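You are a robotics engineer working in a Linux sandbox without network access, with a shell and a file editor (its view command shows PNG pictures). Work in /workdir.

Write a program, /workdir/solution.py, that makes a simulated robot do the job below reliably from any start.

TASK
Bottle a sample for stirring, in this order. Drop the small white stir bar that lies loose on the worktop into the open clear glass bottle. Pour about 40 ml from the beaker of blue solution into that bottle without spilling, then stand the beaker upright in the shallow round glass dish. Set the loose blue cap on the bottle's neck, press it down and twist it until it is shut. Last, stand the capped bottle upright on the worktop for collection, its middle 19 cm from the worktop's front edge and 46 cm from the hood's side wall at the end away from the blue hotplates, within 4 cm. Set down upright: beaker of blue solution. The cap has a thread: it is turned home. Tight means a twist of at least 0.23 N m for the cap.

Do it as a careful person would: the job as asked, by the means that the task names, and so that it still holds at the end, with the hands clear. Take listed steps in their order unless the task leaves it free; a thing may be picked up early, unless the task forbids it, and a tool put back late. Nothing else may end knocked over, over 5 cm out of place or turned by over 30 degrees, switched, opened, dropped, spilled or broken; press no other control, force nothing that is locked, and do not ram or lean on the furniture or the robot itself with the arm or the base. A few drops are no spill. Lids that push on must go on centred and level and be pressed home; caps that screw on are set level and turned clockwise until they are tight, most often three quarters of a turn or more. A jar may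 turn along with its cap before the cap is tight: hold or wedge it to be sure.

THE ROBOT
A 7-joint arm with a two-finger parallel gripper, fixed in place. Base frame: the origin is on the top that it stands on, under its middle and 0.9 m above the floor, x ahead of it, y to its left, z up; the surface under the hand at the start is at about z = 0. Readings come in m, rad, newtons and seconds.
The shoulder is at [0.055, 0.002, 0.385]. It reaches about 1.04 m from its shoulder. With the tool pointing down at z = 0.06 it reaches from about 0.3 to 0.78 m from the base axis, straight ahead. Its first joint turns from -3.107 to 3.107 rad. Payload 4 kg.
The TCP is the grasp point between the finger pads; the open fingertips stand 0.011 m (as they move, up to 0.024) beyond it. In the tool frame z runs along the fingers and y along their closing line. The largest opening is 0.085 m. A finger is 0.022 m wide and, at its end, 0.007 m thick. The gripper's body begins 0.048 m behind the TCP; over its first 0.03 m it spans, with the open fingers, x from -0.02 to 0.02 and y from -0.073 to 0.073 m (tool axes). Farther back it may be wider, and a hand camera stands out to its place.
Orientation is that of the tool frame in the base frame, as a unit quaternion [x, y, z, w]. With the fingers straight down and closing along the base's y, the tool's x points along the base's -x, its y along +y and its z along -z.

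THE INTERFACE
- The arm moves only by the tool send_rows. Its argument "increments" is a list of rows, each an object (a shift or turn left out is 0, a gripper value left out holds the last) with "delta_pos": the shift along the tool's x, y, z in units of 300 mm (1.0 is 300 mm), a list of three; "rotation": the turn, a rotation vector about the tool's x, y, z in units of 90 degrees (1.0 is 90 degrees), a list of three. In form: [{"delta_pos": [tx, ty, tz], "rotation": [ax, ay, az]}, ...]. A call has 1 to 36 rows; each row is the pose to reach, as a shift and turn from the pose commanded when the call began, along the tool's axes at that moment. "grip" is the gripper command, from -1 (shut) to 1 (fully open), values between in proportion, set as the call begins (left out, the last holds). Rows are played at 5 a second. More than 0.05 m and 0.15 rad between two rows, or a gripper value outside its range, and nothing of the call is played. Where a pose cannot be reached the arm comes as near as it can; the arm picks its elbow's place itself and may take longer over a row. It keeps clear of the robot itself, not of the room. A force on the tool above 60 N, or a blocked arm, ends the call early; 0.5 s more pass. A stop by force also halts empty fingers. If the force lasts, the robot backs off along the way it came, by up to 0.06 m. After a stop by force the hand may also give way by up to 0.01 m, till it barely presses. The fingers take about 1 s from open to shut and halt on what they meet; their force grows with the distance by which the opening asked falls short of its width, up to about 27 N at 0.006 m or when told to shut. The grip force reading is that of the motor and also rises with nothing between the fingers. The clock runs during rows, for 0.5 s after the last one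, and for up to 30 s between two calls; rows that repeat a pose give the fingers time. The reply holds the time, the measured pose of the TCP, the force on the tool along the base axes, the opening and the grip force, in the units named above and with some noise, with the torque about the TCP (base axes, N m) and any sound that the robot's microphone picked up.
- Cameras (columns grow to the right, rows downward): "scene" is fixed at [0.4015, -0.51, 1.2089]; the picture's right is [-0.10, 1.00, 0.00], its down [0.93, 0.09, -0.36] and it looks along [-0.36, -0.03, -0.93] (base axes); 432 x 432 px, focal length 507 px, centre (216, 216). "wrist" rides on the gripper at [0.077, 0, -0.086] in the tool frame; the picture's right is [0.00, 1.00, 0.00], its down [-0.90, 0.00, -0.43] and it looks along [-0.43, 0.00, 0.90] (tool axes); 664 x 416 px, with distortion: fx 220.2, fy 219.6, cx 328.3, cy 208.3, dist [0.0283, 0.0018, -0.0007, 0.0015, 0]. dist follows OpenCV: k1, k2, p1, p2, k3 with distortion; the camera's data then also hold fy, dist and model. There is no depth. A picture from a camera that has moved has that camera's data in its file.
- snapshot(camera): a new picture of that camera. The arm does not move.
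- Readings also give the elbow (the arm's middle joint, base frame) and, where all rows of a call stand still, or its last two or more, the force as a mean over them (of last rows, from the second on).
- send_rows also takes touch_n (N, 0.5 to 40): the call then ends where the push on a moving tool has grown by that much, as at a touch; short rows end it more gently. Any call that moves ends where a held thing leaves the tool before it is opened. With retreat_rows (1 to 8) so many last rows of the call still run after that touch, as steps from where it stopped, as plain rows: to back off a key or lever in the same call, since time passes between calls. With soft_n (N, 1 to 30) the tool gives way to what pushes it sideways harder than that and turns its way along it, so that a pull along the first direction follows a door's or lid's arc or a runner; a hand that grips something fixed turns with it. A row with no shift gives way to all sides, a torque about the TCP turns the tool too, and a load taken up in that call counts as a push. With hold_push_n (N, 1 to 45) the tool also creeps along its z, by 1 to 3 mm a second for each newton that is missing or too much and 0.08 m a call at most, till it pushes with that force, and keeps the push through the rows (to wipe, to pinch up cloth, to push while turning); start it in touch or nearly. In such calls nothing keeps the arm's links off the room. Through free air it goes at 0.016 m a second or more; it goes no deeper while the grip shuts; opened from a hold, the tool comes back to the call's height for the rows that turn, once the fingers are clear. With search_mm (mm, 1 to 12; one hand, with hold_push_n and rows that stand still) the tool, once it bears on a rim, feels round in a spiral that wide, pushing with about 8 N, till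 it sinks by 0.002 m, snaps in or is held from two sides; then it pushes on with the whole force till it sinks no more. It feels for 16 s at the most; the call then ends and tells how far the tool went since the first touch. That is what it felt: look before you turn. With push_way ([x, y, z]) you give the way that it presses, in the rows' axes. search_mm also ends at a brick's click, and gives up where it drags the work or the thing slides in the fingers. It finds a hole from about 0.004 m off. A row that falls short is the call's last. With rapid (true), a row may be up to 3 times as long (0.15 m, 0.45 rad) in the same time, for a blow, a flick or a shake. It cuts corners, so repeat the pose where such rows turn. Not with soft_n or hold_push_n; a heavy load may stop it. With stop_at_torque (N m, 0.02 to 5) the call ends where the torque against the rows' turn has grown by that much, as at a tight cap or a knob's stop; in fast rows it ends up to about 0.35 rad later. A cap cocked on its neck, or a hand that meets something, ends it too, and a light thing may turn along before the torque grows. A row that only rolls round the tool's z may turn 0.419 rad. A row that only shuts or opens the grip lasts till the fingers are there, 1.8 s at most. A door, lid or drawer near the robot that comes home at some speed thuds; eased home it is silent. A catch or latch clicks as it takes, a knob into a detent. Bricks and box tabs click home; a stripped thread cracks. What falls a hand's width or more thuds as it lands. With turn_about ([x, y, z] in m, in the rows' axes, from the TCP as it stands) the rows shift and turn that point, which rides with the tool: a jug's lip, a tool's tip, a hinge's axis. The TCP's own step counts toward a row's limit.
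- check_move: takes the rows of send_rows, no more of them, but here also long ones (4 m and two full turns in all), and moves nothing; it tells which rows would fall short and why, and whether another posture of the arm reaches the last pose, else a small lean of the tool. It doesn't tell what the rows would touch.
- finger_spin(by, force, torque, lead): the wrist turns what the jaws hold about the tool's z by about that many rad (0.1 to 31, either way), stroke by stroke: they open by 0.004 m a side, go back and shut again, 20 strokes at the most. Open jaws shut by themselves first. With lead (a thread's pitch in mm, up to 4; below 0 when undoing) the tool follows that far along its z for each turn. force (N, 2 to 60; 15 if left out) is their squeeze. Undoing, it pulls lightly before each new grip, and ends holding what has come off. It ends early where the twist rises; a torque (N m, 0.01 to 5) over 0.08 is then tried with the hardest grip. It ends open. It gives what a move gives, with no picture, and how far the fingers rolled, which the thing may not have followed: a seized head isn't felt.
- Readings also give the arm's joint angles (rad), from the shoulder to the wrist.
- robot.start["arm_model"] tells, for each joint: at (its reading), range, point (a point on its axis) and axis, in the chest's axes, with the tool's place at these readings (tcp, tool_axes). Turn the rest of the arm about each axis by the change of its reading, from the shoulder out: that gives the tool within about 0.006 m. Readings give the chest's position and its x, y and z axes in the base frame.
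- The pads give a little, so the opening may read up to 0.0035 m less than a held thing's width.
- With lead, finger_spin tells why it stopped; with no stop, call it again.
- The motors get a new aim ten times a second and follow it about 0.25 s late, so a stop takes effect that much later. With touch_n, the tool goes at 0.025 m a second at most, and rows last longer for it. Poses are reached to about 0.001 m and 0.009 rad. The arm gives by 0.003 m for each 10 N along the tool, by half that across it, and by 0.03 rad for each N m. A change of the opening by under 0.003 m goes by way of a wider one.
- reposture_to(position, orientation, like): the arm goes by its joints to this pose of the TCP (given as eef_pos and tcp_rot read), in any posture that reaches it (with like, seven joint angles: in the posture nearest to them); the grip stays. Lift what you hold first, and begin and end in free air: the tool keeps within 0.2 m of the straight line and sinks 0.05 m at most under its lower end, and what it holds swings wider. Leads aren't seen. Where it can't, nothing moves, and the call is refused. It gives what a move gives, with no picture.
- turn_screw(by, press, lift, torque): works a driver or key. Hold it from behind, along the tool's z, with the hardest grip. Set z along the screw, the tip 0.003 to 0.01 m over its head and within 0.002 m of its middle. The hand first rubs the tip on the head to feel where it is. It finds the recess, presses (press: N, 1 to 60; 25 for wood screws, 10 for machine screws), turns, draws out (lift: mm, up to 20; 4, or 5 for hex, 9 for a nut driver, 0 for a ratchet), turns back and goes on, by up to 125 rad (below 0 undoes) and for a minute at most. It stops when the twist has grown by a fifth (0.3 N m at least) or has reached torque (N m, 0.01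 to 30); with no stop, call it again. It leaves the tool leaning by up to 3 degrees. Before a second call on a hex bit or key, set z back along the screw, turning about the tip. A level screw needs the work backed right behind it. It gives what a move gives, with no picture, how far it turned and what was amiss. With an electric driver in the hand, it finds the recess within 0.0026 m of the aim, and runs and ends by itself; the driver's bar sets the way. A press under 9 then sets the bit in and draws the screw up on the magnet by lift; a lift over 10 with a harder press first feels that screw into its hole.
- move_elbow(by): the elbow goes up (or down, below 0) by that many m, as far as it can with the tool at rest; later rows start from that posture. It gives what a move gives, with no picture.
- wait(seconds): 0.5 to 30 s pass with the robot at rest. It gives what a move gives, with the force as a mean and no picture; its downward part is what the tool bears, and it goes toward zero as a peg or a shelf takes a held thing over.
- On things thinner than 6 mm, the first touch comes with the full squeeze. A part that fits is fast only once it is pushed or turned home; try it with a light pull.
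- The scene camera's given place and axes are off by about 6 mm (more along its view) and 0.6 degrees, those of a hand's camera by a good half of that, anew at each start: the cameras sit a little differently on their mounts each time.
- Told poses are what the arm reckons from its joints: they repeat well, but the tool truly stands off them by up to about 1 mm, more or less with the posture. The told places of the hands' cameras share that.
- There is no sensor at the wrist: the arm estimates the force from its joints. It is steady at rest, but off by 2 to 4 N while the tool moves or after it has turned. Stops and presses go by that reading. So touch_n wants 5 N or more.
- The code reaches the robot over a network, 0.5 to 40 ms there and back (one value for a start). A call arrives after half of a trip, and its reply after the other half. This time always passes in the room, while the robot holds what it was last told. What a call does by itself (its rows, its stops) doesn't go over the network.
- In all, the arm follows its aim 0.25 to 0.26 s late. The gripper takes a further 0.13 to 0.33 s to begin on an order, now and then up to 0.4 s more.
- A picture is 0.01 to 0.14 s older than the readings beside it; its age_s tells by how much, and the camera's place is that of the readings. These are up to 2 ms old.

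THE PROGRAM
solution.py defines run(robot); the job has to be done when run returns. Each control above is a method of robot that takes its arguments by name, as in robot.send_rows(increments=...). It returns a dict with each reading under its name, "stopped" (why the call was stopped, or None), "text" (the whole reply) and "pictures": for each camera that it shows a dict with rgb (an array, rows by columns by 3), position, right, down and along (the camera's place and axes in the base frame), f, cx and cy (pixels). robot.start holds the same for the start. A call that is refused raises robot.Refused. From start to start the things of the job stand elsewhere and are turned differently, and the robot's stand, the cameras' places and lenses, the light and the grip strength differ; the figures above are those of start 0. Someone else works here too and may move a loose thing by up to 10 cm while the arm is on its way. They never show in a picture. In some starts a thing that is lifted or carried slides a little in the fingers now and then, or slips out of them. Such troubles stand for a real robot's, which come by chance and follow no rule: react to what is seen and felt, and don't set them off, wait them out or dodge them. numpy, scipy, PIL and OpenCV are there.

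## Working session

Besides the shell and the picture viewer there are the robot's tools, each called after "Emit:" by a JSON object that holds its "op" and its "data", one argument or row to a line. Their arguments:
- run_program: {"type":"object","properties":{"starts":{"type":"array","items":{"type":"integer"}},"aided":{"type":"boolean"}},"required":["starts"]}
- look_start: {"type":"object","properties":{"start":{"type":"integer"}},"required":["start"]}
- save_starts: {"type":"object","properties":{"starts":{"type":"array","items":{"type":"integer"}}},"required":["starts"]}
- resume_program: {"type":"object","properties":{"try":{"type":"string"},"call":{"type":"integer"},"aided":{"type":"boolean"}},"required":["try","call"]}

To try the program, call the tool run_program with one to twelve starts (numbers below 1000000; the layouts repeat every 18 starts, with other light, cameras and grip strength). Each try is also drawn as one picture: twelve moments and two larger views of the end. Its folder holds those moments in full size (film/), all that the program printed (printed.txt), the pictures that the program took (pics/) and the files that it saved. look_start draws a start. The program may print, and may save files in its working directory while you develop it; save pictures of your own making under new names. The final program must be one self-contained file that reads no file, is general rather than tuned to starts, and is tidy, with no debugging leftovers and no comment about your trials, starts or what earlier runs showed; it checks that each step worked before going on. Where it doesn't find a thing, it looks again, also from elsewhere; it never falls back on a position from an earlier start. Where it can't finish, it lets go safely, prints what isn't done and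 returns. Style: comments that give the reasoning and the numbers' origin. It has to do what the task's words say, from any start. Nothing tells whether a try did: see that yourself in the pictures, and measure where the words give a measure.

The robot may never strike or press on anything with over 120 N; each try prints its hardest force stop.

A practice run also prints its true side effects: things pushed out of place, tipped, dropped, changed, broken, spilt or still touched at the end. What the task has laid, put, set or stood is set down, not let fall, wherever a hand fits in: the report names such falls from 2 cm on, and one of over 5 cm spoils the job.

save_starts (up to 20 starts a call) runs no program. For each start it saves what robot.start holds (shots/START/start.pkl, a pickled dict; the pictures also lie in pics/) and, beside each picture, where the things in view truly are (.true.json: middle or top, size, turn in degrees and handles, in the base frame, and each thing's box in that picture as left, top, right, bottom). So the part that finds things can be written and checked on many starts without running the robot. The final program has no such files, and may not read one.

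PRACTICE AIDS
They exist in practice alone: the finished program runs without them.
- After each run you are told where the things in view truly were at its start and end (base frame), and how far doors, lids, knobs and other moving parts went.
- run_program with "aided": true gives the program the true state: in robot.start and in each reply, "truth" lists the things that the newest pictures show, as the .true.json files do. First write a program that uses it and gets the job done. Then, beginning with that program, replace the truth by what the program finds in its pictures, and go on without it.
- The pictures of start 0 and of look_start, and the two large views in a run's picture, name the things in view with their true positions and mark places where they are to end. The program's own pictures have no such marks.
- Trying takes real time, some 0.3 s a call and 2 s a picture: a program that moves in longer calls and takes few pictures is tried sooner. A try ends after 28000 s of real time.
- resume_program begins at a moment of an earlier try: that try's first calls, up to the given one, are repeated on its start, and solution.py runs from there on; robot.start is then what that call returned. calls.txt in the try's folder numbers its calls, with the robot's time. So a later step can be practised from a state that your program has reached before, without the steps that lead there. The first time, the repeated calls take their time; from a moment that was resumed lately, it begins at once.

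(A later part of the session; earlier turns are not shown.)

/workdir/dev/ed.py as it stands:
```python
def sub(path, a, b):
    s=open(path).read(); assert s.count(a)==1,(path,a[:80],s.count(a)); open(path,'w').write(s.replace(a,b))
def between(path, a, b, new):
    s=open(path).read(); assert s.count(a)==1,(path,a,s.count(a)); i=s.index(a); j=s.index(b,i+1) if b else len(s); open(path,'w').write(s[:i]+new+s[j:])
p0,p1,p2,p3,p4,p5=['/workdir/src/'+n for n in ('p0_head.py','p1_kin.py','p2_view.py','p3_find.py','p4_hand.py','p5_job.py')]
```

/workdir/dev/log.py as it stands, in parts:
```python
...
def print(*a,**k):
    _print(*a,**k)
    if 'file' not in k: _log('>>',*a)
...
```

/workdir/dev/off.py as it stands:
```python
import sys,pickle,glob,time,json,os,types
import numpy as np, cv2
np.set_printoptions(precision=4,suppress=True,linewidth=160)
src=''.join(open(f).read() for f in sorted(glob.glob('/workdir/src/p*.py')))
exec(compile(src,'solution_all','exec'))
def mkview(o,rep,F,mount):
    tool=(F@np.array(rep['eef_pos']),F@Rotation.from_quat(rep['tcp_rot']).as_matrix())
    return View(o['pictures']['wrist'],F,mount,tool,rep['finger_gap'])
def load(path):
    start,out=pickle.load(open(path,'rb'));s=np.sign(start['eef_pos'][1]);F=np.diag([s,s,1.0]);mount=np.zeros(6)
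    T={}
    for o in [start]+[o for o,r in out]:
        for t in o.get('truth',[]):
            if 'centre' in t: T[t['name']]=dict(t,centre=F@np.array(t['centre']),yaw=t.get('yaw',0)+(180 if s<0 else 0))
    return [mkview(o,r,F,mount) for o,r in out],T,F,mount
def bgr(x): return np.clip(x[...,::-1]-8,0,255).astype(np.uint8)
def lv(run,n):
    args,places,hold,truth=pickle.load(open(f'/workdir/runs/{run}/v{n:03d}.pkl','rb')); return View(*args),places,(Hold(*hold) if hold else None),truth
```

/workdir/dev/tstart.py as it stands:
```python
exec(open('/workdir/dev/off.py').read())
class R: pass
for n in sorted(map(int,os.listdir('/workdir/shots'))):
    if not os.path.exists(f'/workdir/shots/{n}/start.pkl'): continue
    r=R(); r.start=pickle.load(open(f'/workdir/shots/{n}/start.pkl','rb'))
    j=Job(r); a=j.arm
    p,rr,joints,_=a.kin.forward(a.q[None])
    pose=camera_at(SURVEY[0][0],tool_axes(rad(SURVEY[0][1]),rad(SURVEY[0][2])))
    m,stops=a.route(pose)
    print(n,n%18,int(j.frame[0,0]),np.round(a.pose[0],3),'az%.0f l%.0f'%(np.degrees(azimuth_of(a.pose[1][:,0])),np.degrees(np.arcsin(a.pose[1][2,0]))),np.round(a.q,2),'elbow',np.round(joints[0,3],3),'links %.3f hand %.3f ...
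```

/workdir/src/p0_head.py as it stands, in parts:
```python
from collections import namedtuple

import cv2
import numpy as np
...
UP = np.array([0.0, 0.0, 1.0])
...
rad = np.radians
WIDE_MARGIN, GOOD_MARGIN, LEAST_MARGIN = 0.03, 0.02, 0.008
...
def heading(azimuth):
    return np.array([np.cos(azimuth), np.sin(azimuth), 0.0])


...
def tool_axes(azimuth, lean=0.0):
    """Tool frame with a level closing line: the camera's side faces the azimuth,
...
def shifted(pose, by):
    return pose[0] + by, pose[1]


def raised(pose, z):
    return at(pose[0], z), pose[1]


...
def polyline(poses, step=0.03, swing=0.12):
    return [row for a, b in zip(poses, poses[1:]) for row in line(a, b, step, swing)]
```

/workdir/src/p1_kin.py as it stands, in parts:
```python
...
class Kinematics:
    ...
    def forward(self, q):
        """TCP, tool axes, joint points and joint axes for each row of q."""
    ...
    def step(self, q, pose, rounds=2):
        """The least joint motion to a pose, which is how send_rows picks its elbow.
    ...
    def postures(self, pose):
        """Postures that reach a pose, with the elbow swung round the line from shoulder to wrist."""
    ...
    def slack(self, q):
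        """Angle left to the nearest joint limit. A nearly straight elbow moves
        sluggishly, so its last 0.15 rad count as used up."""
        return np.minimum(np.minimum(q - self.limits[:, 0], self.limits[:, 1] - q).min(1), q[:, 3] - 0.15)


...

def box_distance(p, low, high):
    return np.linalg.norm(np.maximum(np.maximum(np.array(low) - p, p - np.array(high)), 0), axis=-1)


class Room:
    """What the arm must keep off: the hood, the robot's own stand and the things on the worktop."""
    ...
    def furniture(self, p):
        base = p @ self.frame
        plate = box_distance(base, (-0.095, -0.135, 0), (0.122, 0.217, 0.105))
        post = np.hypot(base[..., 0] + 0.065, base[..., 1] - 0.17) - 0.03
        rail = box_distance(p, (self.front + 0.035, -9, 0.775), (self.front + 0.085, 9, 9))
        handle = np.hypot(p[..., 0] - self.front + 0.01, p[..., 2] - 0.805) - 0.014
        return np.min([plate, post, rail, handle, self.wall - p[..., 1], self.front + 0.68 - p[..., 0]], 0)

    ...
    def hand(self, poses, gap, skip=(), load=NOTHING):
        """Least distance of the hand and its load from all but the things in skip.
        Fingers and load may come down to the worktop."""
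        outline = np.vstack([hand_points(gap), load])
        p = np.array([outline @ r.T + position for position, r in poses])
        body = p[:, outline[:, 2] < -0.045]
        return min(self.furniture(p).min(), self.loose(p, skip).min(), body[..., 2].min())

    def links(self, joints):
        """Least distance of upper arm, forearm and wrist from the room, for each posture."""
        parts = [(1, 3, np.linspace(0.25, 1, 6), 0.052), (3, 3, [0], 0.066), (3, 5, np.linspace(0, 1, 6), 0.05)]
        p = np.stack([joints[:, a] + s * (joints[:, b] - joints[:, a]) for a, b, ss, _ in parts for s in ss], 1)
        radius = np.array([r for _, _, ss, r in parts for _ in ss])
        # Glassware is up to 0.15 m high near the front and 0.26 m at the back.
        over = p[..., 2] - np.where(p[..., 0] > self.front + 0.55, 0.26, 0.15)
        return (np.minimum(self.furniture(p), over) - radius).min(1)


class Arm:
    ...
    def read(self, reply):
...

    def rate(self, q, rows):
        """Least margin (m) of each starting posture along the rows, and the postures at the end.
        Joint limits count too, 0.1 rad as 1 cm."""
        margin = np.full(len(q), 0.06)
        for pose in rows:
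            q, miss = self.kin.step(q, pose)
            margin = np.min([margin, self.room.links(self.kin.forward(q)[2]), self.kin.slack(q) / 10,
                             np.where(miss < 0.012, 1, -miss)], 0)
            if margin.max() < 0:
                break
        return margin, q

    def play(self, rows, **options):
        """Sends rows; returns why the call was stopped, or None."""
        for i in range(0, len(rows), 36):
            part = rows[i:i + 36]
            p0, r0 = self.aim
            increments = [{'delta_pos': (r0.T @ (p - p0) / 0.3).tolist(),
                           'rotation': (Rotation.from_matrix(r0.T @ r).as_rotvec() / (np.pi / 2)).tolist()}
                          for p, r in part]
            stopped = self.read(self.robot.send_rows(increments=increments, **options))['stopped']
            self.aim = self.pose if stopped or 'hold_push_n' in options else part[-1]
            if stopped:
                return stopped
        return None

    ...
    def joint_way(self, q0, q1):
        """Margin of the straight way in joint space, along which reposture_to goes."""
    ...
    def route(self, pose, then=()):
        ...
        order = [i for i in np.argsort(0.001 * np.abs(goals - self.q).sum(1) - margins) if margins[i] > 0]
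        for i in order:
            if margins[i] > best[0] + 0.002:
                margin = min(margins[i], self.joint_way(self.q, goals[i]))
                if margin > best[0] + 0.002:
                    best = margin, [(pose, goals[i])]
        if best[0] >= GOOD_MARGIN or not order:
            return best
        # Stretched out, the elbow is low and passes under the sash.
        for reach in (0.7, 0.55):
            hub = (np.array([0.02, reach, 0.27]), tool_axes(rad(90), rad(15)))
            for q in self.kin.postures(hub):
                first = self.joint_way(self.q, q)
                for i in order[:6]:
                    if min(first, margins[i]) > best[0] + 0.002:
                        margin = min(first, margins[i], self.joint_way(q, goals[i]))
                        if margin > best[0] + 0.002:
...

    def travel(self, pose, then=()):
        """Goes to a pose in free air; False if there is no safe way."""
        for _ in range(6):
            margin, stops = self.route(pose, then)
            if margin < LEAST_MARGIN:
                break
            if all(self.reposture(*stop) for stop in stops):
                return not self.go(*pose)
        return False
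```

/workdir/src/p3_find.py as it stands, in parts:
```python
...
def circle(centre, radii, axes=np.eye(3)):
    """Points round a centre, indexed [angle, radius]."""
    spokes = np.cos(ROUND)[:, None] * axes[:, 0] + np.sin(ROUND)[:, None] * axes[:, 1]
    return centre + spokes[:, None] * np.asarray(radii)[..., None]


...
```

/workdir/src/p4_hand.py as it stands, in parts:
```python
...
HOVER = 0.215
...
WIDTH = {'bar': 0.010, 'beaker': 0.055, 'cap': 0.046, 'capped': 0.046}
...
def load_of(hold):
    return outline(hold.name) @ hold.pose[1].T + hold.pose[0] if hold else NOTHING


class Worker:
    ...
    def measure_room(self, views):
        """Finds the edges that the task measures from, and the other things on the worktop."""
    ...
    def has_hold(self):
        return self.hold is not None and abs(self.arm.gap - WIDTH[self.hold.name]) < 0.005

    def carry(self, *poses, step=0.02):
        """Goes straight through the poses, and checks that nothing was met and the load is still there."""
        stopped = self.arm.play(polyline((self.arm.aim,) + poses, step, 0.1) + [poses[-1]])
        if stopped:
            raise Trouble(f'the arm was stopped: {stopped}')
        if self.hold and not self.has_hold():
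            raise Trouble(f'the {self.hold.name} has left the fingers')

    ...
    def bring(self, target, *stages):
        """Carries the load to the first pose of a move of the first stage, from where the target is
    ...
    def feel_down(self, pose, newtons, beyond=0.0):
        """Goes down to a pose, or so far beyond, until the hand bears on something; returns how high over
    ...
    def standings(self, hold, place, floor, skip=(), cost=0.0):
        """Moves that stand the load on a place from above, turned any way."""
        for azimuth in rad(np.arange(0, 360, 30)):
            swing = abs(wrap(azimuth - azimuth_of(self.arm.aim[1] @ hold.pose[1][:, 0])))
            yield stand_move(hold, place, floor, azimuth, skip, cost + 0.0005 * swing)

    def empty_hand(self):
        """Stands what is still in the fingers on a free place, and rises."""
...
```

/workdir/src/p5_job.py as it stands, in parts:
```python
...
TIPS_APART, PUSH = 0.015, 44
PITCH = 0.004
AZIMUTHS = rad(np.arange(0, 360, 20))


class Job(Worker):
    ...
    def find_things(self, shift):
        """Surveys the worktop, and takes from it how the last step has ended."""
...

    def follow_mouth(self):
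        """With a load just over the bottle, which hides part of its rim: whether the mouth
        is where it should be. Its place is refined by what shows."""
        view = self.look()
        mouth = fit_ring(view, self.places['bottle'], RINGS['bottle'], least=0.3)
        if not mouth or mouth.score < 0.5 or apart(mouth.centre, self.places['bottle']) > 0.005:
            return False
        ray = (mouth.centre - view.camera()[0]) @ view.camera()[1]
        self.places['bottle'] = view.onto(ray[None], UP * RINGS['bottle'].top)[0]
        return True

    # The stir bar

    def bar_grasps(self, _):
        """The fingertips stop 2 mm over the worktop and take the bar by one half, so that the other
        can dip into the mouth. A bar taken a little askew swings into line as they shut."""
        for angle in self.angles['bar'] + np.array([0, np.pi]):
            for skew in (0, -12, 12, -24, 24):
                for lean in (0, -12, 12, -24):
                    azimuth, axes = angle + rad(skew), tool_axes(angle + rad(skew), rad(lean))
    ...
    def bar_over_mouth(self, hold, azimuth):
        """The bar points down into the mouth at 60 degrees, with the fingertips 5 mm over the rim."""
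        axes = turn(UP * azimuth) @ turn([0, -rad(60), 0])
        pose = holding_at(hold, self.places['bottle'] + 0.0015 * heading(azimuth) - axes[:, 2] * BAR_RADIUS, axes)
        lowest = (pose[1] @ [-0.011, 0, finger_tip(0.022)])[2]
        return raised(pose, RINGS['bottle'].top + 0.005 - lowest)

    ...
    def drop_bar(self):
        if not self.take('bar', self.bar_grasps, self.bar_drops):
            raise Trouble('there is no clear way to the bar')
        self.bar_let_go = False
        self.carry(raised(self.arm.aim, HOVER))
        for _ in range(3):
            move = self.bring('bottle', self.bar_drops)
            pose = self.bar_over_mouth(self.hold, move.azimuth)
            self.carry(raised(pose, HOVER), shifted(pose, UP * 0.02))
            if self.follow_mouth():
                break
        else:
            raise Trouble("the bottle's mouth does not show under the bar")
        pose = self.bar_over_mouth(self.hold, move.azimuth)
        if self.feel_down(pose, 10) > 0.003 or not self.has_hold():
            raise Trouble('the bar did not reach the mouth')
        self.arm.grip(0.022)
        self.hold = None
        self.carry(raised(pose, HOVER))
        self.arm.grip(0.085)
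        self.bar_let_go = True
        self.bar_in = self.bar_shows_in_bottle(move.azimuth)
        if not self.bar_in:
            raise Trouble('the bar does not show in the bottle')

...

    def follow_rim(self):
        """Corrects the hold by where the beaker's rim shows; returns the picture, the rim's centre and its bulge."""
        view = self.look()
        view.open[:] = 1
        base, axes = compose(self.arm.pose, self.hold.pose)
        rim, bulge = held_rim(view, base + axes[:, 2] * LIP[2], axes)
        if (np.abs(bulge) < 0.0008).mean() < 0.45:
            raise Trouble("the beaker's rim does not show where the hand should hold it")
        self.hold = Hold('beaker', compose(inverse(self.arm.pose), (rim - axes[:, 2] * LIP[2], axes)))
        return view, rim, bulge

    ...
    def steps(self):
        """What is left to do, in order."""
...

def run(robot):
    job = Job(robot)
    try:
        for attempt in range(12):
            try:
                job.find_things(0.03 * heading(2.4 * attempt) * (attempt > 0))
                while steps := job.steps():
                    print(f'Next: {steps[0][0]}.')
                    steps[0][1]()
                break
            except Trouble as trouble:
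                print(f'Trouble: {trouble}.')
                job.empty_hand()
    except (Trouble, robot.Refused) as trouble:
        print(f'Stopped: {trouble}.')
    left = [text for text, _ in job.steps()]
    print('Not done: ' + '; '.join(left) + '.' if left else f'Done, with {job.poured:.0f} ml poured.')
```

View /workdir/view/a.png

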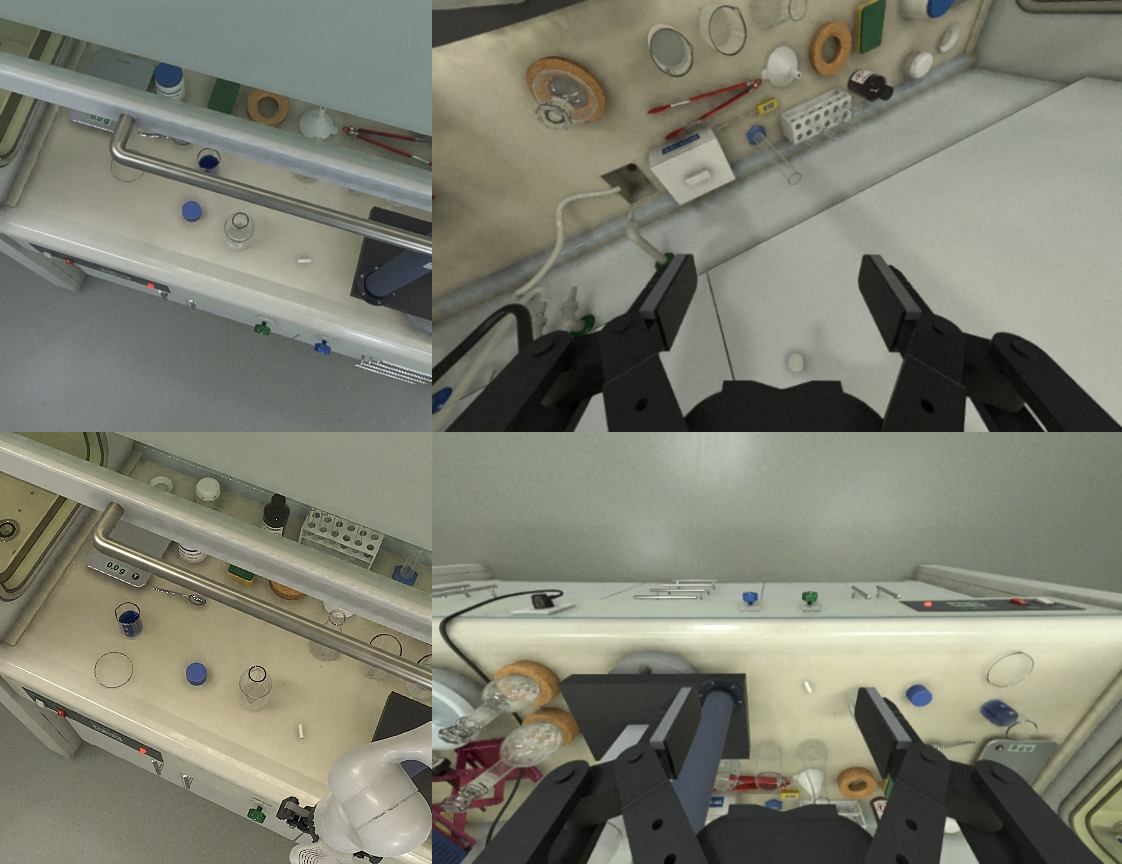

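```bash
cd /workdir && cat > dev/replay.py <<'E'
exec(open('/workdir/dev/off.py').read())
import re
class R:
    class Refused(Exception): pass
def job_at(run,n,q=None,views=range(1,13)):
    s=int(run.split('start')[1]); robot=R(); robot.start=pickle.load(open(f'/workdir/shots/{s}/start.pkl','rb'))
    j=Job(robot); vs=[lv(run,k)[0] for k in views]
    j.places.update(lv(run,max(views)+1)[1]); j.measure_room(vs); j.taken=dict(j.places)
    v,places,hold,truth=lv(run,n); j.places.clear(); j.places.update(places); j.hold=hold
    if hold: j.taken_from=j.taken.get(hold.name)
    if q is None:
        txt=open(f'/workdir/runs/{run}/log.txt').read(); txt=txt[:re.search(r'LOOK %d\b'%n,txt).start()]
        q=eval(re.findall(r' q (\[.*\])',txt)[-1])
    j.arm.q=np.array(q); p,r,_,_=j.arm.kin.forward(j.arm.q[None]); j.arm.pose=j.arm.aim=(p[0],r[0])
    j.arm.gap=WIDTH[hold.name] if hold else 0.085
    return j
E
cat > dev/t8.py <<'E'
exec(open('/workdir/dev/replay.py').read())
j=job_at('032_start32',16,[1.822, 1.056, -0.672, 1.67, -1.765, -1.716, 0.367]); a=j.arm
J=a.kin.forward(a.q[None])[2]; print(J[0], j.room.links(J), a.kin.slack(a.q[None]), j.room.hand([a.pose],0.01), j.room.front)
for mv in j.standings(j.hold,j.taken_from,0):
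    way=polyline([a.aim,raised(a.aim,HOVER),mv.poses[0]],0.04,0.2); own=polyline(mv.poses,0.04,0.2)
    print(round(np.degrees(mv.azimuth)),j.room.hand(way,0.01,('bar',),load_of(j.hold)),j.room.hand(own,0.03,('bar',),load_of(j.hold)),a.rate(a.q[None],way)[0],a.rate(a.q[None],way+own)[0])
E
python3 dev/t8.py; sed -n 50,62p runs/032_start32/log.txt | cut -c1-220
```

```text
[[ 0.0603 -0.      0.2564]
 [ 0.0655  0.0013  0.3847]
 [ 0.0262  0.1803  0.4883]
 [-0.0237  0.3546  0.5953]
 [-0.1684  0.3793  0.4473]
 [-0.2398  0.3937  0.3704]
 [-0.1036  0.443   0.2865]] [0.0034] [0.326] 0.055395505011482604 -0.17099999999999982
0 0.0410834751239843 0.013052085913186805 [0.0034] [0.0034]
30 0.041129421888172674 0.021166157149083147 [0.0034] [0.0034]
60 0.041145567305952535 0.04884765020291659 [0.0034] [0.0034]
90 0.040910243225244204 0.036025033803283084 [0.0034] [0.0034]
120 0.04083048894427793 0.02655044896762479 [-0.0082] [-0.0082]
150 0.04114681576225418 0.021250024862950856 [-0.002] [-0.002]
180 0.04140730363072935 0.016678710687779357 [-0.0011] [-0.0011]
210 0.04160407599349592 -0.0035021739541397784 [0.0034] [0.0034]
240 0.041182434342544885 0.007060409454892313 [0.0034] [0.0034]
270 0.04095104222659876 0.023601928925956635 [0.0034] [0.0034]
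300 0.040699850466126654 0.026406103426626304 [0.0034] [0.0034]
330 0.041126305967614823 0.021514130609202483 [0.0034] [0.0034]
  82.9 [0.1376, 0.5581, 0.0264] az-7 l0 gap 0.01 ff 41.6 F [-0.5, 2.1, -0.3] Tz -0.01 q [0.92, 1.445, -1.164, 1.381, -1.784, -1.201, 0.78]
  85.6 [0.138, 0.5579, 0.2148] az-7 l0 gap 0.01 ff 42.1 F [-0.7, 1.8, 0.6] Tz -0.03 q [0.897, 1.178, -1.342, 1.314, -2.011, -1.466, 0.871]
CALL bring ['bottle']
CALL plan []
END plan cost 0.0000 0.0s
  88.7 [-0.0677, 0.4558, 0.2151] az20 l40 gap 0.0092 ff 41.6 F [0.8, 1.6, 0.0] Tz 0.01 q [1.681, 1.08, -1.073, 1.632, -1.813, -1.749, 0.387]
CALL undisturbed ['bottle']
LOOK 15 beaker[1, 0] dish[1, -1] bottle[1, 0] cap[0, 0] HELD [0.5, 0.5, -1.5] yaw 20.0/20 tilt 47/40
END undisturbed True 0.3s
END bring  0.4s
  91.2 [0.0119, 0.4847, 0.1843] az20 l60 gap 0.0092 ff 42.3 F [-0.2, 2.6, 0.9] Tz 0.01 q [1.831, 1.119, -0.654, 1.665, -1.737, -1.696, 0.319]
CALL follow_mouth []
LOOK 16 beaker[1, 0] dish[1, -1] bottle[0, -1] cap[0, 0] HELD [1.6, 0.6, -1.4] yaw 20.0/20 tilt 63/60
```

```bash
cd /workdir && grep -l "left the fingers\|was stopped" runs/*/log.txt; for r in $(grep -l "left the fingers\|was stopped" runs/*/log.txt); do echo "== $r"; grep -B4 -A1 -m2 "left the fingers\|was stopped" $r | cut -c1-250; done; grep -h "slid\|slip" runs/*/log.txt | cut -c1-250 | head
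```

```text
runs/019_start17/log.txt
runs/027_start14/log.txt
runs/032_start19/log.txt
runs/032_start24/log.txt
== runs/019_start17/log.txt
END feel_down -9.999999999999593e-05 0.0s
  117.9 [0.1159, 0.5792, 0.0452] az126 l45 gap 0.0556 ff 38.8 F [0.2, -1.8, 0.6] Tz -0.01
END take  1.4s
  119.9 [0.1157, 0.5795, 0.1609] az126 l45 gap 0.0 ff 19.8 F [0.6, -1.2, 1.2] Tz -0.03 stopped in row 8: the held thing left the tool; the commanded pose is now the measured one
>> Trouble: the arm was stopped: stopped in row 8: the held thing left the tool; the commanded pose is now the measured one.
CALL empty_hand []
== runs/027_start14/log.txt
  339.3 [0.024, 0.4916, 0.1664] az0 l-0 gap 0.0269 ff 6.7 F [1.3, -4.4, 42.8] Tz -0.04 the head leant on something, up to 34 N hardest press of base, trunk or arm so far: 35 N
  340.9 [0.0243, 0.491, 0.1664] az0 l-0 gap 0.0272 ff 10.0 F [-0.7, -0.4, 42.8] Tz -0.15 the head leant on something, up to 35 N hardest press of base, trunk or arm so far: 35 N
  344.9 [0.0256, 0.4917, 0.1656] az-101 l-0 gap 0.0248 ff 17.0 F [2.4, 1.5, 43.2] Tz 0.16 the head leant on something, up to 36 N hardest press of base, trunk or arm so far: 36 N
  346.4 [0.0254, 0.492, 0.1658] az-120 l0 gap 0.0255 ff 0.0 F [3.7, 2.5, -1.6] Tz -0.18 the head leant on something, up to 36 N hardest press of base, trunk or arm so far: 36 N stopped in row 5: the held thing left the tool; the commanded pose is now
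>> Trouble: the turn was stopped: stopped in row 5: the held thing left the tool; the commanded pose is now the measured one.
CALL empty_hand []
== runs/032_start19/log.txt
  202.3 [-0.0189, 0.5179, 0.215] az40 l60 gap 0.0092 ff 29.7 F [3.1, -2.4, -2.3] Tz 0.09 q [1.728, 1.1, -0.86, 1.834, 1.696, 1.751, -2.698]
CALL plan []
END plan cost 0.0012 0.1s
  205.2 [-0.0454, 0.5085, 0.2153] az106 l38 gap 0.0 ff 24.6 F [2.0, -4.5, -2.7] Tz 0.13 heard: thud stopped in row 11: the held thing left the tool; the commanded pose is now the measured one q [1.456, 0.915, -1.005, 2.122, 1.864, 1.309, -1.885]
>> Stopped: the arm was stopped: stopped in row 11: the held thing left the tool; the commanded pose is now the measured one.
>> Not done: drop the stir bar into the bottle; pour 40 ml into the bottle; stand the beaker in the dish; set the cap on the bottle; tighten the cap; stand the bottle at its place; see that bottle and bar are at rest.
== runs/032_start24/log.txt
END plan cost 0.0004 0.1s
  249.8 [-0.0375, 0.414, 0.2155] az90 l-0 gap 0.0091 ff 41.4 F [0.2, 1.5, -0.2] Tz 0.07 q [1.056, 1.005, -1.367, 1.833, -2.093, -1.258, 1.967]
  250.7 [-0.0375, 0.414, 0.2157] az90 l0 gap 0.0091 ff 41.8 F [0.1, 1.4, -0.6] Tz 0.09 q [1.056, 1.004, -1.367, 1.834, -2.093, -1.258, 1.967]
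  251.9 [-0.0379, 0.4148, 0.178] az90 l0 gap 0.0 ff 33.7 F [-0.9, 0.9, 0.2] Tz 0.12 heard: thud stopped in row 4: the held thing left the tool; the commanded pose is now the measured one q [1.079, 1.058, -1.302, 1.868, -2.019, -1.196, 1.923]
>> Stopped: the arm was stopped: stopped in row 4: the held thing left the tool; the commanded pose is now the measured one.
>> Not done: drop the stir bar into the bottle; pour 40 ml into the bottle; stand the beaker in the dish; set the cap on the bottle; tighten the cap; stand the bottle at its place; see that bottle and bar are at rest.
```

```bash
cd /workdir && grep -n "CALL take\|END take\|>>\|LOOK" runs/019_start17/log.txt | sed -n 16,60p | cut -c1-200; cat runs/019_start17/printed.txt | cut -c1-200; echo; grep -n "ff 2[0-9]\.\|HELD\|>>" runs/032_start24/log.txt | cut -c1-200 | head -30;  grep -n "HELD\|>>" runs/032_start19/log.txt | cut -c1-200 | head -30
```

```text
41:LOOK 14 beaker[-1, -1] dish[0, 0] bottle[-1, 0] cap[-1, 0] bar[-2, 1]
48:END take  11.8s
55:LOOK 15 beaker[-1, -1] dish[0, 0] bottle[-1, 0] cap[-1, 0] HELD [-1.3, 1.2, 1.3] yaw 118.0/120 tilt 61/60
66:LOOK 16 beaker[-1, -1] dish[0, 0] bottle[-1, 0] cap[-1, 0]
68:LOOK 17 beaker[-1, -1] dish[0, 0] bottle[-1, 0] cap[-1, 0]
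70:LOOK 18 beaker[-1, -1] dish[0, 0] bottle[-1, 0] cap[-1, 0]
72:LOOK 19 beaker[-1, -1] dish[0, 0] bottle[-1, 0] cap[-1, 0]
74:LOOK 20 beaker[-1, -1] dish[0, 0] bottle[-1, 0] cap[-1, 0]
76:LOOK 21 beaker[-1, -1] dish[0, 0] bottle[-1, 0] cap[-1, 0]
79:>> Next: pour 40 ml into the bottle.
80:CALL take ['beaker']
87:LOOK 22 beaker[-1, -1] dish[0, 0] bottle[-1, 0] cap[-1, 0]
90:LOOK 23 beaker[0, -1] dish[0, 0] bottle[-1, 0] cap[-1, 0]
97:END take  1.4s
99:>> Trouble: the arm was stopped: stopped in row 8: the held thing left the tool; the commanded pose is now the measured one.
106:LOOK 24
109:LOOK 25
112:LOOK 26
114:LOOK 27
116:LOOK 28
118:LOOK 29
120:LOOK 30
122:LOOK 31
124:LOOK 32
127:LOOK 33
129:LOOK 34
131:LOOK 35
133:>> Next: pour 40 ml into the bottle.
134:CALL take ['beaker']
141:LOOK 36 beaker[-1, -1] dish[-1, 0] bottle[0, 0] cap[-1, 0]
144:LOOK 37 beaker[-1, -2] dish[-1, 0] bottle[0, 0] cap[-1, 0]
151:END take  2.3s
154:LOOK 38 dish[-1, 0] bottle[0, 0] cap[-1, 0] HELD [-0.3, -0.8, 1.3] yaw -81.0/104 tilt 1/0
161:LOOK 39 dish[-1, 0] bottle[0, 0] cap[-1, 0] HELD [0.4, -2.1, -3.2] yaw -80.0/100 tilt 1/0
166:LOOK 40 dish[-1, 0] bottle[0, 0] cap[-1, 0] HELD [-0.7, -2.2, -2.8] yaw -80.0/100 tilt 1/0
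169:LOOK 41 dish[-1, 0] bottle[0, 0] cap[-1, 0] HELD [0.7, -3.3, -1.3] yaw -80.0/100 tilt 40/41
170:LOOK 42 dish[-1, 0] bottle[0, 0] cap[-1, 0] HELD [0.7, -3.3, -1.3] yaw -80.0/100 tilt 40/41
175:LOOK 43 dish[-1, 0] bottle[0, 0] cap[-1, 0] HELD [0.4, -2.0, -3.4] yaw -80.0/100 tilt 1/0
182:LOOK 44 dish[-1, 0] bottle[0, 0] cap[-1, 0] HELD [-0.1, -1.4, -2.5] yaw -81.0/100 tilt 1/0
187:LOOK 45 dish[-1, 0] bottle[0, -1] cap[-1, 0] HELD [-0.6, -1.9, -3.2] yaw -81.0/100 tilt 1/0
190:LOOK 46 dish[-1, 0] bottle[0, -1] cap[-1, 0] HELD [1.0, -3.6, -0.1] yaw -85.0/100 tilt 51/53
191:LOOK 47 dish[-1, 0] bottle[0, 1] cap[-1, 0] HELD [0.0, -3.6, -0.1] yaw -85.0/100 tilt 51/53
196:LOOK 48 dish[-1, 0] bottle[0, 1] cap[-1, 0] HELD [0.8, -2.8, -2.4] yaw -83.0/100 tilt 2/0
198:>> Next: stand the beaker in the dish.
204:LOOK 49 dish[-1, 0] bottle[0, 1] cap[-1, 0] HELD [-1.1, -1.3, -3.4] yaw -91.0/90 tilt 0/0
Next: drop the stir bar into the bottle.
Next: pour 40 ml into the bottle.
Trouble: the arm was stopped: stopped in row 8: the held thing left the tool; the commanded pose is now the measured one.
Next: pour 40 ml into the bottle.
Next: stand the beaker in the dish.
Next: set the cap on the bottle.
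Next: tighten the cap.
stroke push 29 sunk 2.50 twist 0.05
stroke push 29 sunk 3.10 twist 0.07
stroke push 29 sunk 1.80 twist 0.32
stroke push 29 sunk 1.30 twist 0.25
Next: stand the bottle at its place.
Done, with 35 ml poured.
clock 386.3 looks 60 real 779 cpu 81

31:>> Next: drop the stir bar into the bottle.
32:>> FALSIFY take bar [-16. -27.   0.]
70:>> FALSIFY bring bar to bottle [29. -8.  0.]
76:LOOK 19 beaker[-1, -1] dish[1, -1] bottle[29, -8] cap[-1, 0] HELD [0.4, -0.4, 0.5] yaw -160.0/20 tilt 41/40
80:LOOK 20 beaker[-1, -1] dish[1, -1] bottle[29, -8] cap[-1, 0] HELD [1.0, 0.4, 0.4] yaw -160.0/20 tilt 41/40
82:LOOK 21 beaker[-1, -1] dish[1, -1] bottle[29, -8] cap[-1, 0] HELD [0.6, 0.1, 0.3] yaw -160.0/20 tilt 41/40
84:LOOK 22 beaker[-1, -1] dish[1, -1] bottle[29, -8] cap[-1, 0] HELD [0.5, -0.4, 0.3] yaw -160.0/20 tilt 41/40
86:LOOK 23 beaker[-1, -1] dish[1, -1] bottle[29, -8] cap[-1, 0] HELD [0.9, -0.1, 0.5] yaw -160.0/20 tilt 41/40
93:LOOK 24 beaker[-1, -1] dish[1, -1] bottle[0, 0] cap[-1, 0] HELD [0.3, -0.0, 0.4] yaw -160.0/20 tilt 41/40
98:LOOK 25 beaker[-1, -1] dish[1, -1] bottle[-1, 0] cap[-1, 0] HELD [0.8, -0.6, 0.7] yaw -160.0/20 tilt 60/60
105:LOOK 26 beaker[-1, -1] dish[1, -1] bottle[-1, 0] cap[-1, 0] HELD [0.2, -0.5, 1.1] yaw -140.0/40 tilt 41/40
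110:LOOK 27 beaker[-1, -1] dish[1, -1] bottle[0, -1] cap[-1, 0] HELD [0.7, 0.2, 0.8] yaw -140.0/40 tilt 60/60
117:LOOK 28 beaker[-1, -1] dish[1, -1] bottle[0, -1] cap[-1, 0] HELD [0.2, 0.7, 0.3] yaw -140.0/40 tilt 41/40
122:LOOK 29 beaker[-1, -1] dish[1, -1] bottle[-1, -1] cap[-1, 0] HELD [0.7, -0.1, 0.6] yaw -140.0/40 tilt 60/60
124:>> Trouble: the bottle's mouth does not show under the bar.
168:>> Next: drop the stir bar into the bottle.
194:LOOK 44 beaker[0, -1] dish[1, -1] bottle[0, 0] cap[0, 0] HELD [-0.0, 0.1, 0.8] yaw 20.0/20 tilt 45/40
199:LOOK 45 beaker[0, -1] dish[1, -1] bottle[-1, 0] cap[0, 0] HELD [-0.3, 0.3, 0.5] yaw 20.0/20 tilt 63/60
206:LOOK 46 beaker[0, -1] dish[1, -1] bottle[-1, 0] cap[0, 0] HELD [-0.2, 0.2, 0.7] yaw 40.0/40 tilt 45/40
211:LOOK 47 beaker[0, -1] dish[1, -1] bottle[0, 0] cap[0, 0] HELD [0.1, -0.3, 2.5] yaw 40.0/40 tilt 63/60
218:LOOK 48 beaker[0, -1] dish[1, -1] bottle[0, 0] cap[0, 0] HELD [-0.1, -0.6, 2.5] yaw 40.0/40 tilt 46/40
223:LOOK 49 beaker[0, -1] dish[1, -1] bottle[-1, 0] cap[0, 0] HELD [-0.3, -0.4, 1.6] yaw 40.0/40 tilt 63/60
225:>> Trouble: the bottle's mouth does not show under the bar.
233:>> Stopped: the arm was stopped: stopped in row 4: the held thing left the tool; the commanded pose is now the measured one.
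234:>> Not done: drop the stir bar into the bottle; pour 40 ml into the bottle; stand the beaker in the dish; set the cap on the bottle; tighten the cap; stand the bottle at its place; see that bottle
31:>> Next: drop the stir bar into the bottle.
32:>> FALSIFY take bar [  1. -31.   0.]
74:LOOK 19 beaker[-1, 0] dish[2, 0] bottle[0, 1] cap[0, 0] HELD [1.3, 2.7, -1.0] yaw -120.0/60 tilt 47/40
79:LOOK 20 beaker[-1, 0] dish[2, 0] bottle[0, 0] cap[0, 0] HELD [1.5, 2.5, -0.2] yaw -120.0/60 tilt 64/60
86:LOOK 21 beaker[-1, 0] dish[2, 0] bottle[0, 0] cap[0, 0] HELD [2.5, 1.7, -1.6] yaw -140.0/40 tilt 47/40
91:LOOK 22 beaker[-1, 0] dish[2, 0] bottle[0, 0] cap[0, 0] HELD [2.2, 1.9, -0.6] yaw -140.0/40 tilt 64/60
98:LOOK 23 beaker[-1, 0] dish[2, 0] bottle[0, 0] cap[0, 0] HELD [2.5, 1.9, -1.7] yaw -140.0/40 tilt 47/40
103:LOOK 24 beaker[-1, 0] dish[2, 0] bottle[0, 0] cap[0, 0] HELD [2.8, 1.7, -0.5] yaw -140.0/40 tilt 63/60
105:>> Trouble: the bottle's mouth does not show under the bar.
150:>> Next: drop the stir bar into the bottle.
175:LOOK 39 beaker[0, 0] dish[1, -1] bottle[0, 0] cap[0, 0] HELD [0.2, -0.1, 2.3] yaw -120.0/60 tilt 46/40
180:LOOK 40 beaker[0, 0] dish[1, -1] bottle[0, 0] cap[0, 0] HELD [0.0, -0.7, 4.2] yaw -120.0/60 tilt 65/60
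187:LOOK 41 beaker[0, 0] dish[1, -1] bottle[0, 0] cap[0, 0] HELD [0.6, 0.7, 4.2] yaw -140.0/40 tilt 47/40
192:LOOK 42 beaker[0, 0] dish[1, -1] bottle[0, 0] cap[0, 0] HELD [-0.8, -1.1, 5.0] yaw -140.0/40 tilt 65/60
199:LOOK 43 beaker[0, 0] dish[1, -1] bottle[0, 0] cap[0, 0] HELD [0.7, -0.2, 5.1] yaw -141.0/40 tilt 46/40
204:LOOK 44 beaker[0, 0] dish[1, -1] bottle[0, 0] cap[0, 0] HELD [-0.6, -0.4, 5.1] yaw -140.0/40 tilt 64/60
206:>> Trouble: the bottle's mouth does not show under the bar.
212:>> Stopped: the arm was stopped: stopped in row 11: the held thing left the tool; the commanded pose is now the measured one.
213:>> Not done: drop the stir bar into the bottle; pour 40 ml into the bottle; stand the beaker in the dish; set the cap on the bottle; tighten the cap; stand the bottle at its place; see that bottle
```

```bash
cd /workdir && cat > /tmp/e.py <<'E'
exec(open('/workdir/dev/ed.py').read())
sub(p0,"from collections import namedtuple\n","from collections import namedtuple\nfrom itertools import product\n")
sub(p1,'''def box_distance(p, low, high):
    return np.linalg.norm(np.maximum(np.maximum(np.array(low) - p, p - np.array(high)), 0), axis=-1)
''','''def box_distance(p, low, high):
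    """Below zero inside the box."""
    out = np.maximum(np.array(low) - p, p - np.array(high))
    return np.linalg.norm(np.maximum(out, 0), axis=-1) + np.minimum(out.max(-1), 0)
''')
between(p1,"    def rate(self, q, rows):","    def play(self",'''    def margins(self, q):
        """How far (m) each posture is from the room. Joint limits count too, 0.1 rad as 1 cm."""
        return np.minimum(self.room.links(self.kin.forward(q)[2]), self.kin.slack(q) / 10)

    def rate(self, q, rows):
        """Least margin of each starting posture along the rows, and the postures at the end.
        The present posture may be left however tight it is, as long as it gets no tighter."""
        least, excused = np.full(len(q), 0.06), np.full(len(q), np.inf)
        if len(q) == 1 and (q == self.q).all():
            excused = self.margins(self.kin.step(q, self.aim)[0]) - 0.001
        for pose in rows:
            q, miss = self.kin.step(q, pose)
            margin = self.margins(q)
            excused[margin >= GOOD_MARGIN] = np.inf
            least = np.min([least, np.where(margin >= excused, GOOD_MARGIN, margin),
                            np.where(miss < 0.012, 1, -miss)], 0)
            if least.max() < 0:
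                break
        return least, q

''')
between(p1,"        # Stretched out, the elbow","    def travel(self",'''        for stopovers, enough in ((self.stretched, WIDE_MARGIN), (self.nearby, LEAST_MARGIN)):
            for q in stopovers() if best[0] < enough else ():
                first = self.joint_way(self.q, q)
                for i in order[:6]:
                    if min(first, margins[i]) > best[0] + 0.002:
                        margin = min(first, margins[i], self.joint_way(q, goals[i]))
                        if margin > best[0] + 0.002:
                            position, axes, _, _ = self.kin.forward(q[None])
                            best = margin, [((position[0], axes[0]), q), (pose, goals[i])]
        return best

    def stretched(self):
        """Postures in which the elbow is low and passes under the sash."""
        return np.vstack([self.kin.postures((np.array([0.02, reach, 0.27]), tool_axes(rad(90), rad(15))))
                          for reach in (0.7, 0.55)])

    def nearby(self):
        """Roomy postures round the present one, if that is tight: the ways out of a corner."""
        if self.margins(self.q[None])[0] > GOOD_MARGIN:
            return []
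        q = self.q + [steps + (0, 0, 0) for steps in product((0, -0.3, 0.3, -0.7, 0.7), repeat=4)]
        return q[self.margins(q) > WIDE_MARGIN]

''')
between(p5,"        for _ in range(3):\n            move = self.bring('bottle', self.bar_drops)","        if self.feel_down(pose, 10) > 0.003 or not self.has_hold():",'''        move = self.bring('bottle', self.bar_drops)
        pose = self.bar_over_mouth(self.hold, move.azimuth)
        self.carry(raised(pose, HOVER), shifted(pose, UP * 0.02))
''')
# follow_mouth belongs with the pour
s=open(p5).read(); i=s.index("    def follow_mouth(self):"); j=s.index("    # The stir bar"); fm=s[i:j]; s=s[:i]+s[j:]
fm=fm.replace("With a load just over the bottle, which hides part of its rim: whether the mouth\n        is where it should be. Its place is refined by what shows.","With the beaker just over the bottle, so that it hides part of the rim: whether\n        the mouth is where it should be. Its place is refined by what shows.")
s=s.replace("    def follow_rim(self):",fm+"    def follow_rim(self):"); open(p5,'w').write(s)
between(p5,"def run(robot):",None,'''def run(robot):
    job = Job(robot)
    # After any trouble the hand is emptied, and all is found anew, from other places than before.
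    for attempt in range(ATTEMPTS + 1):
        try:
            if attempt > 0:
                job.empty_hand()
            if attempt < ATTEMPTS:
                job.find_things(0.03 * heading(2.4 * attempt) * (attempt > 0))
                while steps := job.steps():
                    print(f'Next: {steps[0][0]}.')
                    steps[0][1]()
            break
        except (Trouble, robot.Refused) as trouble:
            print(f'Trouble: {trouble}.')
    left = [text for text, _ in job.steps()]
    print('Not done: ' + '; '.join(left) + '.' if left else f'Done, with {job.poured:.0f} ml poured.')
''')
sub(p5,"PITCH = 0.004\n","PITCH = 0.004\nATTEMPTS = 12\n")
E
python3 /tmp/e.py && sed -i 's/print(n,n%18.*/t=time.time(); print(n,"links %.3f route %.3f %d"%(j.room.links(joints)[0],m,len(stops)),[np.round(s[1],2).tolist() for s in stops] if n in (28,58) else "",end="; ")/' dev/tstart.py && time python3 dev/tstart.py; python3 dev/t8.py | tail -12
```

```text
0 links 0.004 route 0.021 1 ; 1 links 0.115 route 0.030 1 ; 3 links 0.021 route 0.021 1 ; 4 links -0.004 route 0.020 0 ; 5 links 0.001 route 0.021 1 ; 6 links 0.097 route 0.030 1 ; 7 links 0.045 route 0.030 1 ; 8 links 0.009 route 0.021 1 ; 9 links 0.106 route 0.030 1 ; 10 links 0.023 route 0.023 1 ; 11 links 0.014 route 0.021 1 ; 12 links 0.004 route 0.021 1 ; 13 links 0.075 route 0.030 1 ; 14 links -0.022 route 0.020 0 ; 15 links 0.000 route 0.021 1 ; 16 links 0.090 route 0.030 1 ; 17 links 0.072 route 0.030 1 ; 18 links 0.015 route 0.021 1 ; 19 links 0.025 route 0.025 1 ; 20 links 0.108 route 0.030 1 ; 21 links 0.101 route 0.030 1 ; 23 links 0.005 route 0.021 1 ; 24 links 0.127 route 0.030 1 ; 25 links 0.013 route 0.023 0 ; 27 links 0.078 route 0.030 1 ; 28 links -0.029 route 0.021 2 [[1.34, -0.58, 0.27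, 1.78, 0.0, 1.43, 2.15], [1.3, 0.3, -0.58, 2.22, 0.52, 0.47, -0.71]]; 29 links 0.010 route 0.021 1 ; 30 links 0.026 route 0.026 1 ; 32 links 0.028 route 0.028 1 ; 33 links 0.011 route 0.021 1 ; 35 links 0.114 route 0.030 1 ; 36 links 0.048 route 0.030 1 ; 37 links -0.017 route 0.020 0 ; 38 links 0.087 route 0.030 1 ; 41 links -0.003 route 0.021 1 ; 42 links 0.020 route 0.021 1 ; 43 links 0.064 route 0.030 1 ; 44 links 0.008 route 0.020 0 ; 45 links 0.086 route 0.030 1 ; 46 links 0.115 route 0.030 1 ; 47 links 0.009 route 0.021 1 ; 48 links -0.006 route 0.021 1 ; 49 links 0.017 route 0.021 1 ; 50 links 0.014 route 0.021 1 ; 51 links -0.011 route 0.021 1 ; 52 links 0.105 route 0.030 1 ; 54 links 0.006 route 0.021 1 ; 55 links 0.063 route 0.030 1 ; 56 links 0.064 route 0.030 1 ; 57 links 0.073 route 0.030 1 ; 58 links -0.050 route -0.054 1 [[1.03, 0.4, -0.95, 2.21, 0.81, 0.58, -0.99]]; 0 0.0410834751239843 0.013052085913186805 [0.02] [0.02]
30 0.041129421888172674 0.021166157149083147 [0.02] [0.02]
60 0.041145567305952535 0.04884765020291659 [0.02] [0.02]
90 0.040910243225244204 0.036025033803283084 [0.02] [0.02]
120 0.04083048894427793 0.02655044896762479 [-0.0082] [-0.0082]
150 0.04114681576225418 0.021250024862950856 [-0.002] [-0.002]
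180 0.04140730363072935 0.016678710687779357 [-0.0011] [-0.0011]
210 0.04160407599349592 -0.0035021739541397784 [0.02] [0.02]
240 0.041182434342544885 0.007060409454892313 [0.02] [0.02]
270 0.04095104222659876 0.023601928925956635 [0.02] [0.02]
300 0.040699850466126654 0.026406103426626304 [0.02] [0.02]
330 0.041126305967614823 0.021514130609202483 [0.02] [0.02]
real	0m9.528s
user	0m9.093s
sys	0m0.548s
```

```bash
cd /workdir && python3 - <<'E'
import pickle,cv2,numpy as np
ims=[]
for n in (58,28,14,25,42,49,5,11):
    s=pickle.load(open(f'shots/{n}/start.pkl','rb'))
    a=np.ascontiguousarray(s['pictures']['scene']['rgb'][...,::-1]); c=s['pictures']['scene']
    for z in np.arange(0.1,0.91,0.1):
        d=np.array([-0.065,0.17,z])-c['position']; u=c['cx']+c['f']*d@c['right']/(d@c['along']); v=c['cy']+c['f']*d@c['down']/(d@c['along'])
        cv2.circle(a,(int(u),int(v)),2,(0,0,255),-1); cv2.putText(a,'%.1f'%z,(int(u)+3,int(v)),0,0.35,(0,0,255),1)
    cv2.putText(a,str(n),(3,14),0,0.5,(0,0,255),1); ims.append(a)
cv2.imwrite('view/a.png',np.vstack([np.hstack(ims[:4]),np.hstack(ims[4:])]))
E
```

```text
(no output)
```

View /workdir/view/a.png

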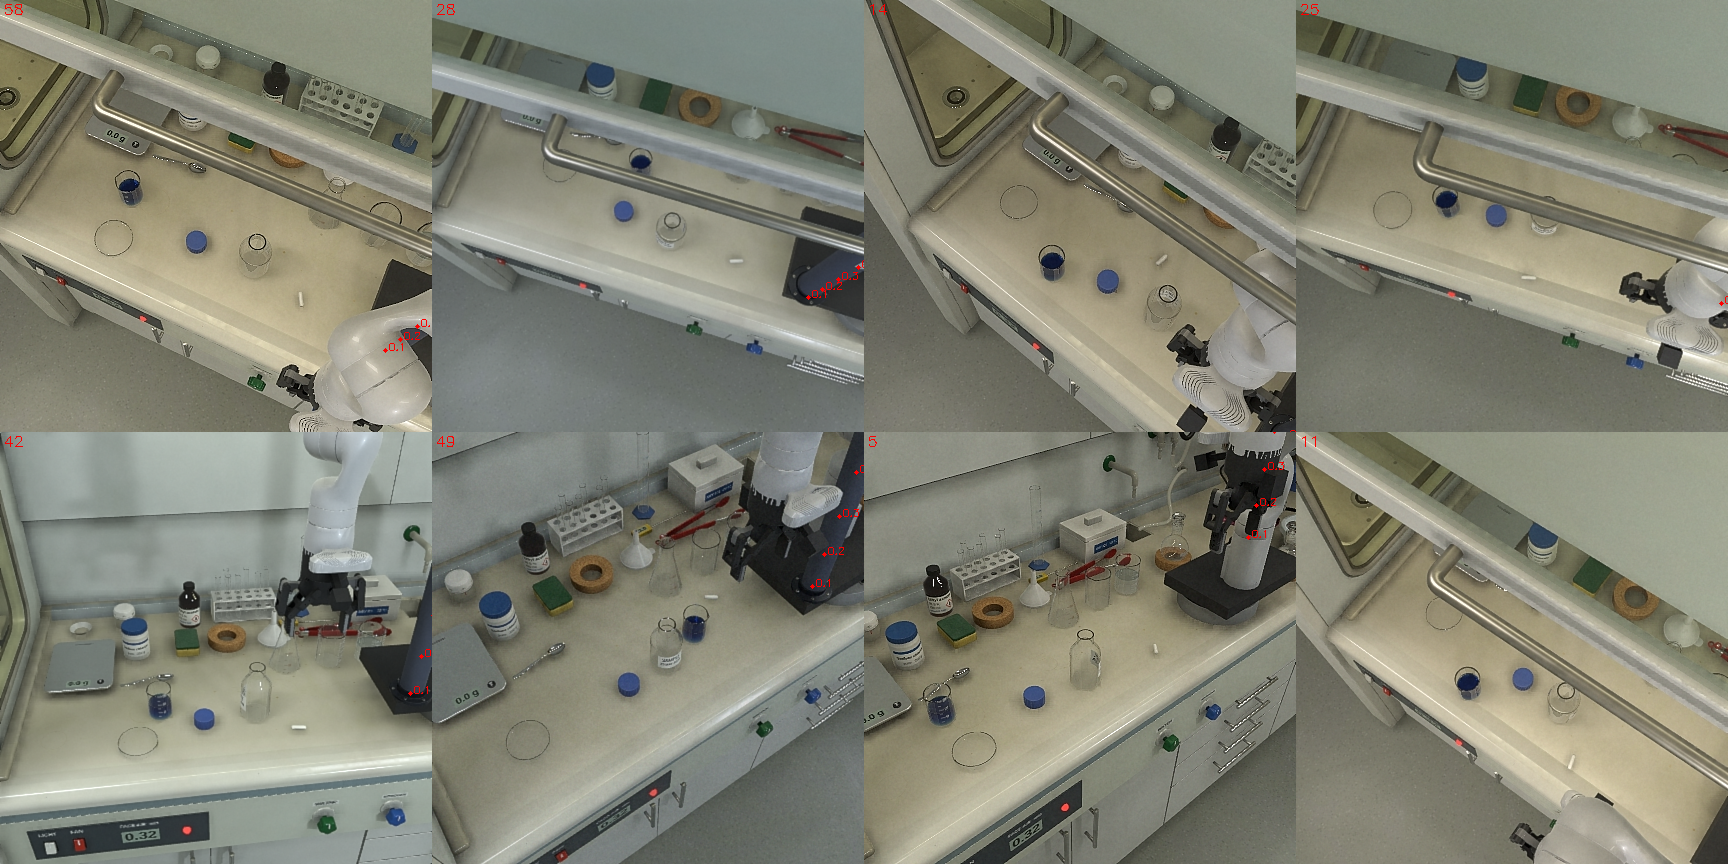

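```bash
cd /workdir && cat > /tmp/e.py <<'E'
exec(open('/workdir/dev/ed.py').read())
sub(p1,"        post = np.hypot(base[..., 0] + 0.065, base[..., 1] - 0.17) - 0.03\n","        post = np.maximum(np.hypot(base[..., 0] + 0.065, base[..., 1] - 0.17) - 0.03, base[..., 2] - 0.68)\n")
sub(p1,"(3, 5, np.linspace(0, 1, 6), 0.05)]","(3, 5, np.linspace(0, 1, 11), 0.05)]")
sub(p1,"np.where(margin >= excused, GOOD_MARGIN, margin),","np.where(margin >= excused, np.maximum(margin, 2 * LEAST_MARGIN), margin),")
sub(p1,"            least = np.min([least, np.where(margin >= excused, np.maximum(margin, 2 * LEAST_MARGIN), margin),\n                            np.where(miss < 0.012, 1, -miss)], 0)\n",
"            margin = np.where(margin >= excused, np.maximum(margin, 2 * LEAST_MARGIN), margin)\n            least = np.min([least, margin, np.where(miss < 0.012, 1, -miss)], 0)\n")
E
python3 /tmp/e.py && time python3 dev/tstart.py
```

```text
0 links 0.004 route 0.021 1 ; 1 links 0.115 route 0.030 1 ; 3 links 0.034 route 0.024 1 ; 4 links -0.004 route 0.021 1 ; 5 links 0.001 route 0.021 1 ; 6 links 0.096 route 0.030 1 ; 7 links 0.058 route 0.030 1 ; 8 links 0.009 route 0.021 1 ; 9 links 0.106 route 0.030 1 ; 10 links 0.033 route 0.030 1 ; 11 links 0.014 route 0.021 1 ; 12 links 0.004 route 0.021 1 ; 13 links 0.075 route 0.030 1 ; 14 links -0.022 route 0.019 1 ; 15 links 0.000 route 0.021 1 ; 16 links 0.090 route 0.030 1 ; 17 links 0.071 route 0.030 1 ; 18 links 0.015 route 0.021 1 ; 19 links 0.033 route 0.030 1 ; 20 links 0.108 route 0.030 1 ; 21 links 0.101 route 0.030 1 ; 23 links 0.005 route 0.021 1 ; 24 links 0.127 route 0.030 1 ; 25 links 0.013 route 0.023 0 ; 27 links 0.078 route 0.030 1 ; 28 links -0.029 route 0.019 2 [[1.34, -0.58, -0.03, 1.48, 0.0, 1.43, 2.15], [1.3, 0.3, -0.58, 2.22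, 0.52, 0.47, -0.71]]; 29 links 0.010 route 0.021 1 ; 30 links 0.026 route 0.026 1 ; 32 links 0.028 route 0.028 1 ; 33 links 0.011 route 0.021 1 ; 35 links 0.114 route 0.030 1 ; 36 links 0.048 route 0.030 1 ; 37 links -0.017 route 0.021 1 ; 38 links 0.087 route 0.030 1 ; 41 links -0.003 route 0.021 1 ; 42 links 0.020 route 0.021 1 ; 43 links 0.064 route 0.030 1 ; 44 links 0.008 route 0.021 1 ; 45 links 0.086 route 0.030 1 ; 46 links 0.115 route 0.030 1 ; 47 links 0.009 route 0.021 1 ; 48 links -0.006 route 0.021 1 ; 49 links 0.017 route 0.021 1 ; 50 links 0.022 route 0.022 1 ; 51 links -0.011 route 0.021 1 ; 52 links 0.105 route 0.030 1 ; 54 links 0.006 route 0.021 1 ; 55 links 0.063 route 0.030 1 ; 56 links 0.064 route 0.030 1 ; 57 links 0.072 route 0.030 1 ; 58 links -0.029 route 0.021 1 [[1.3, 0.3, -0.58, 2.22, 0.52, 0.47, -0.71]]; 
real	0m5.443s
user	0m5.414s
sys	0m0.228s
```

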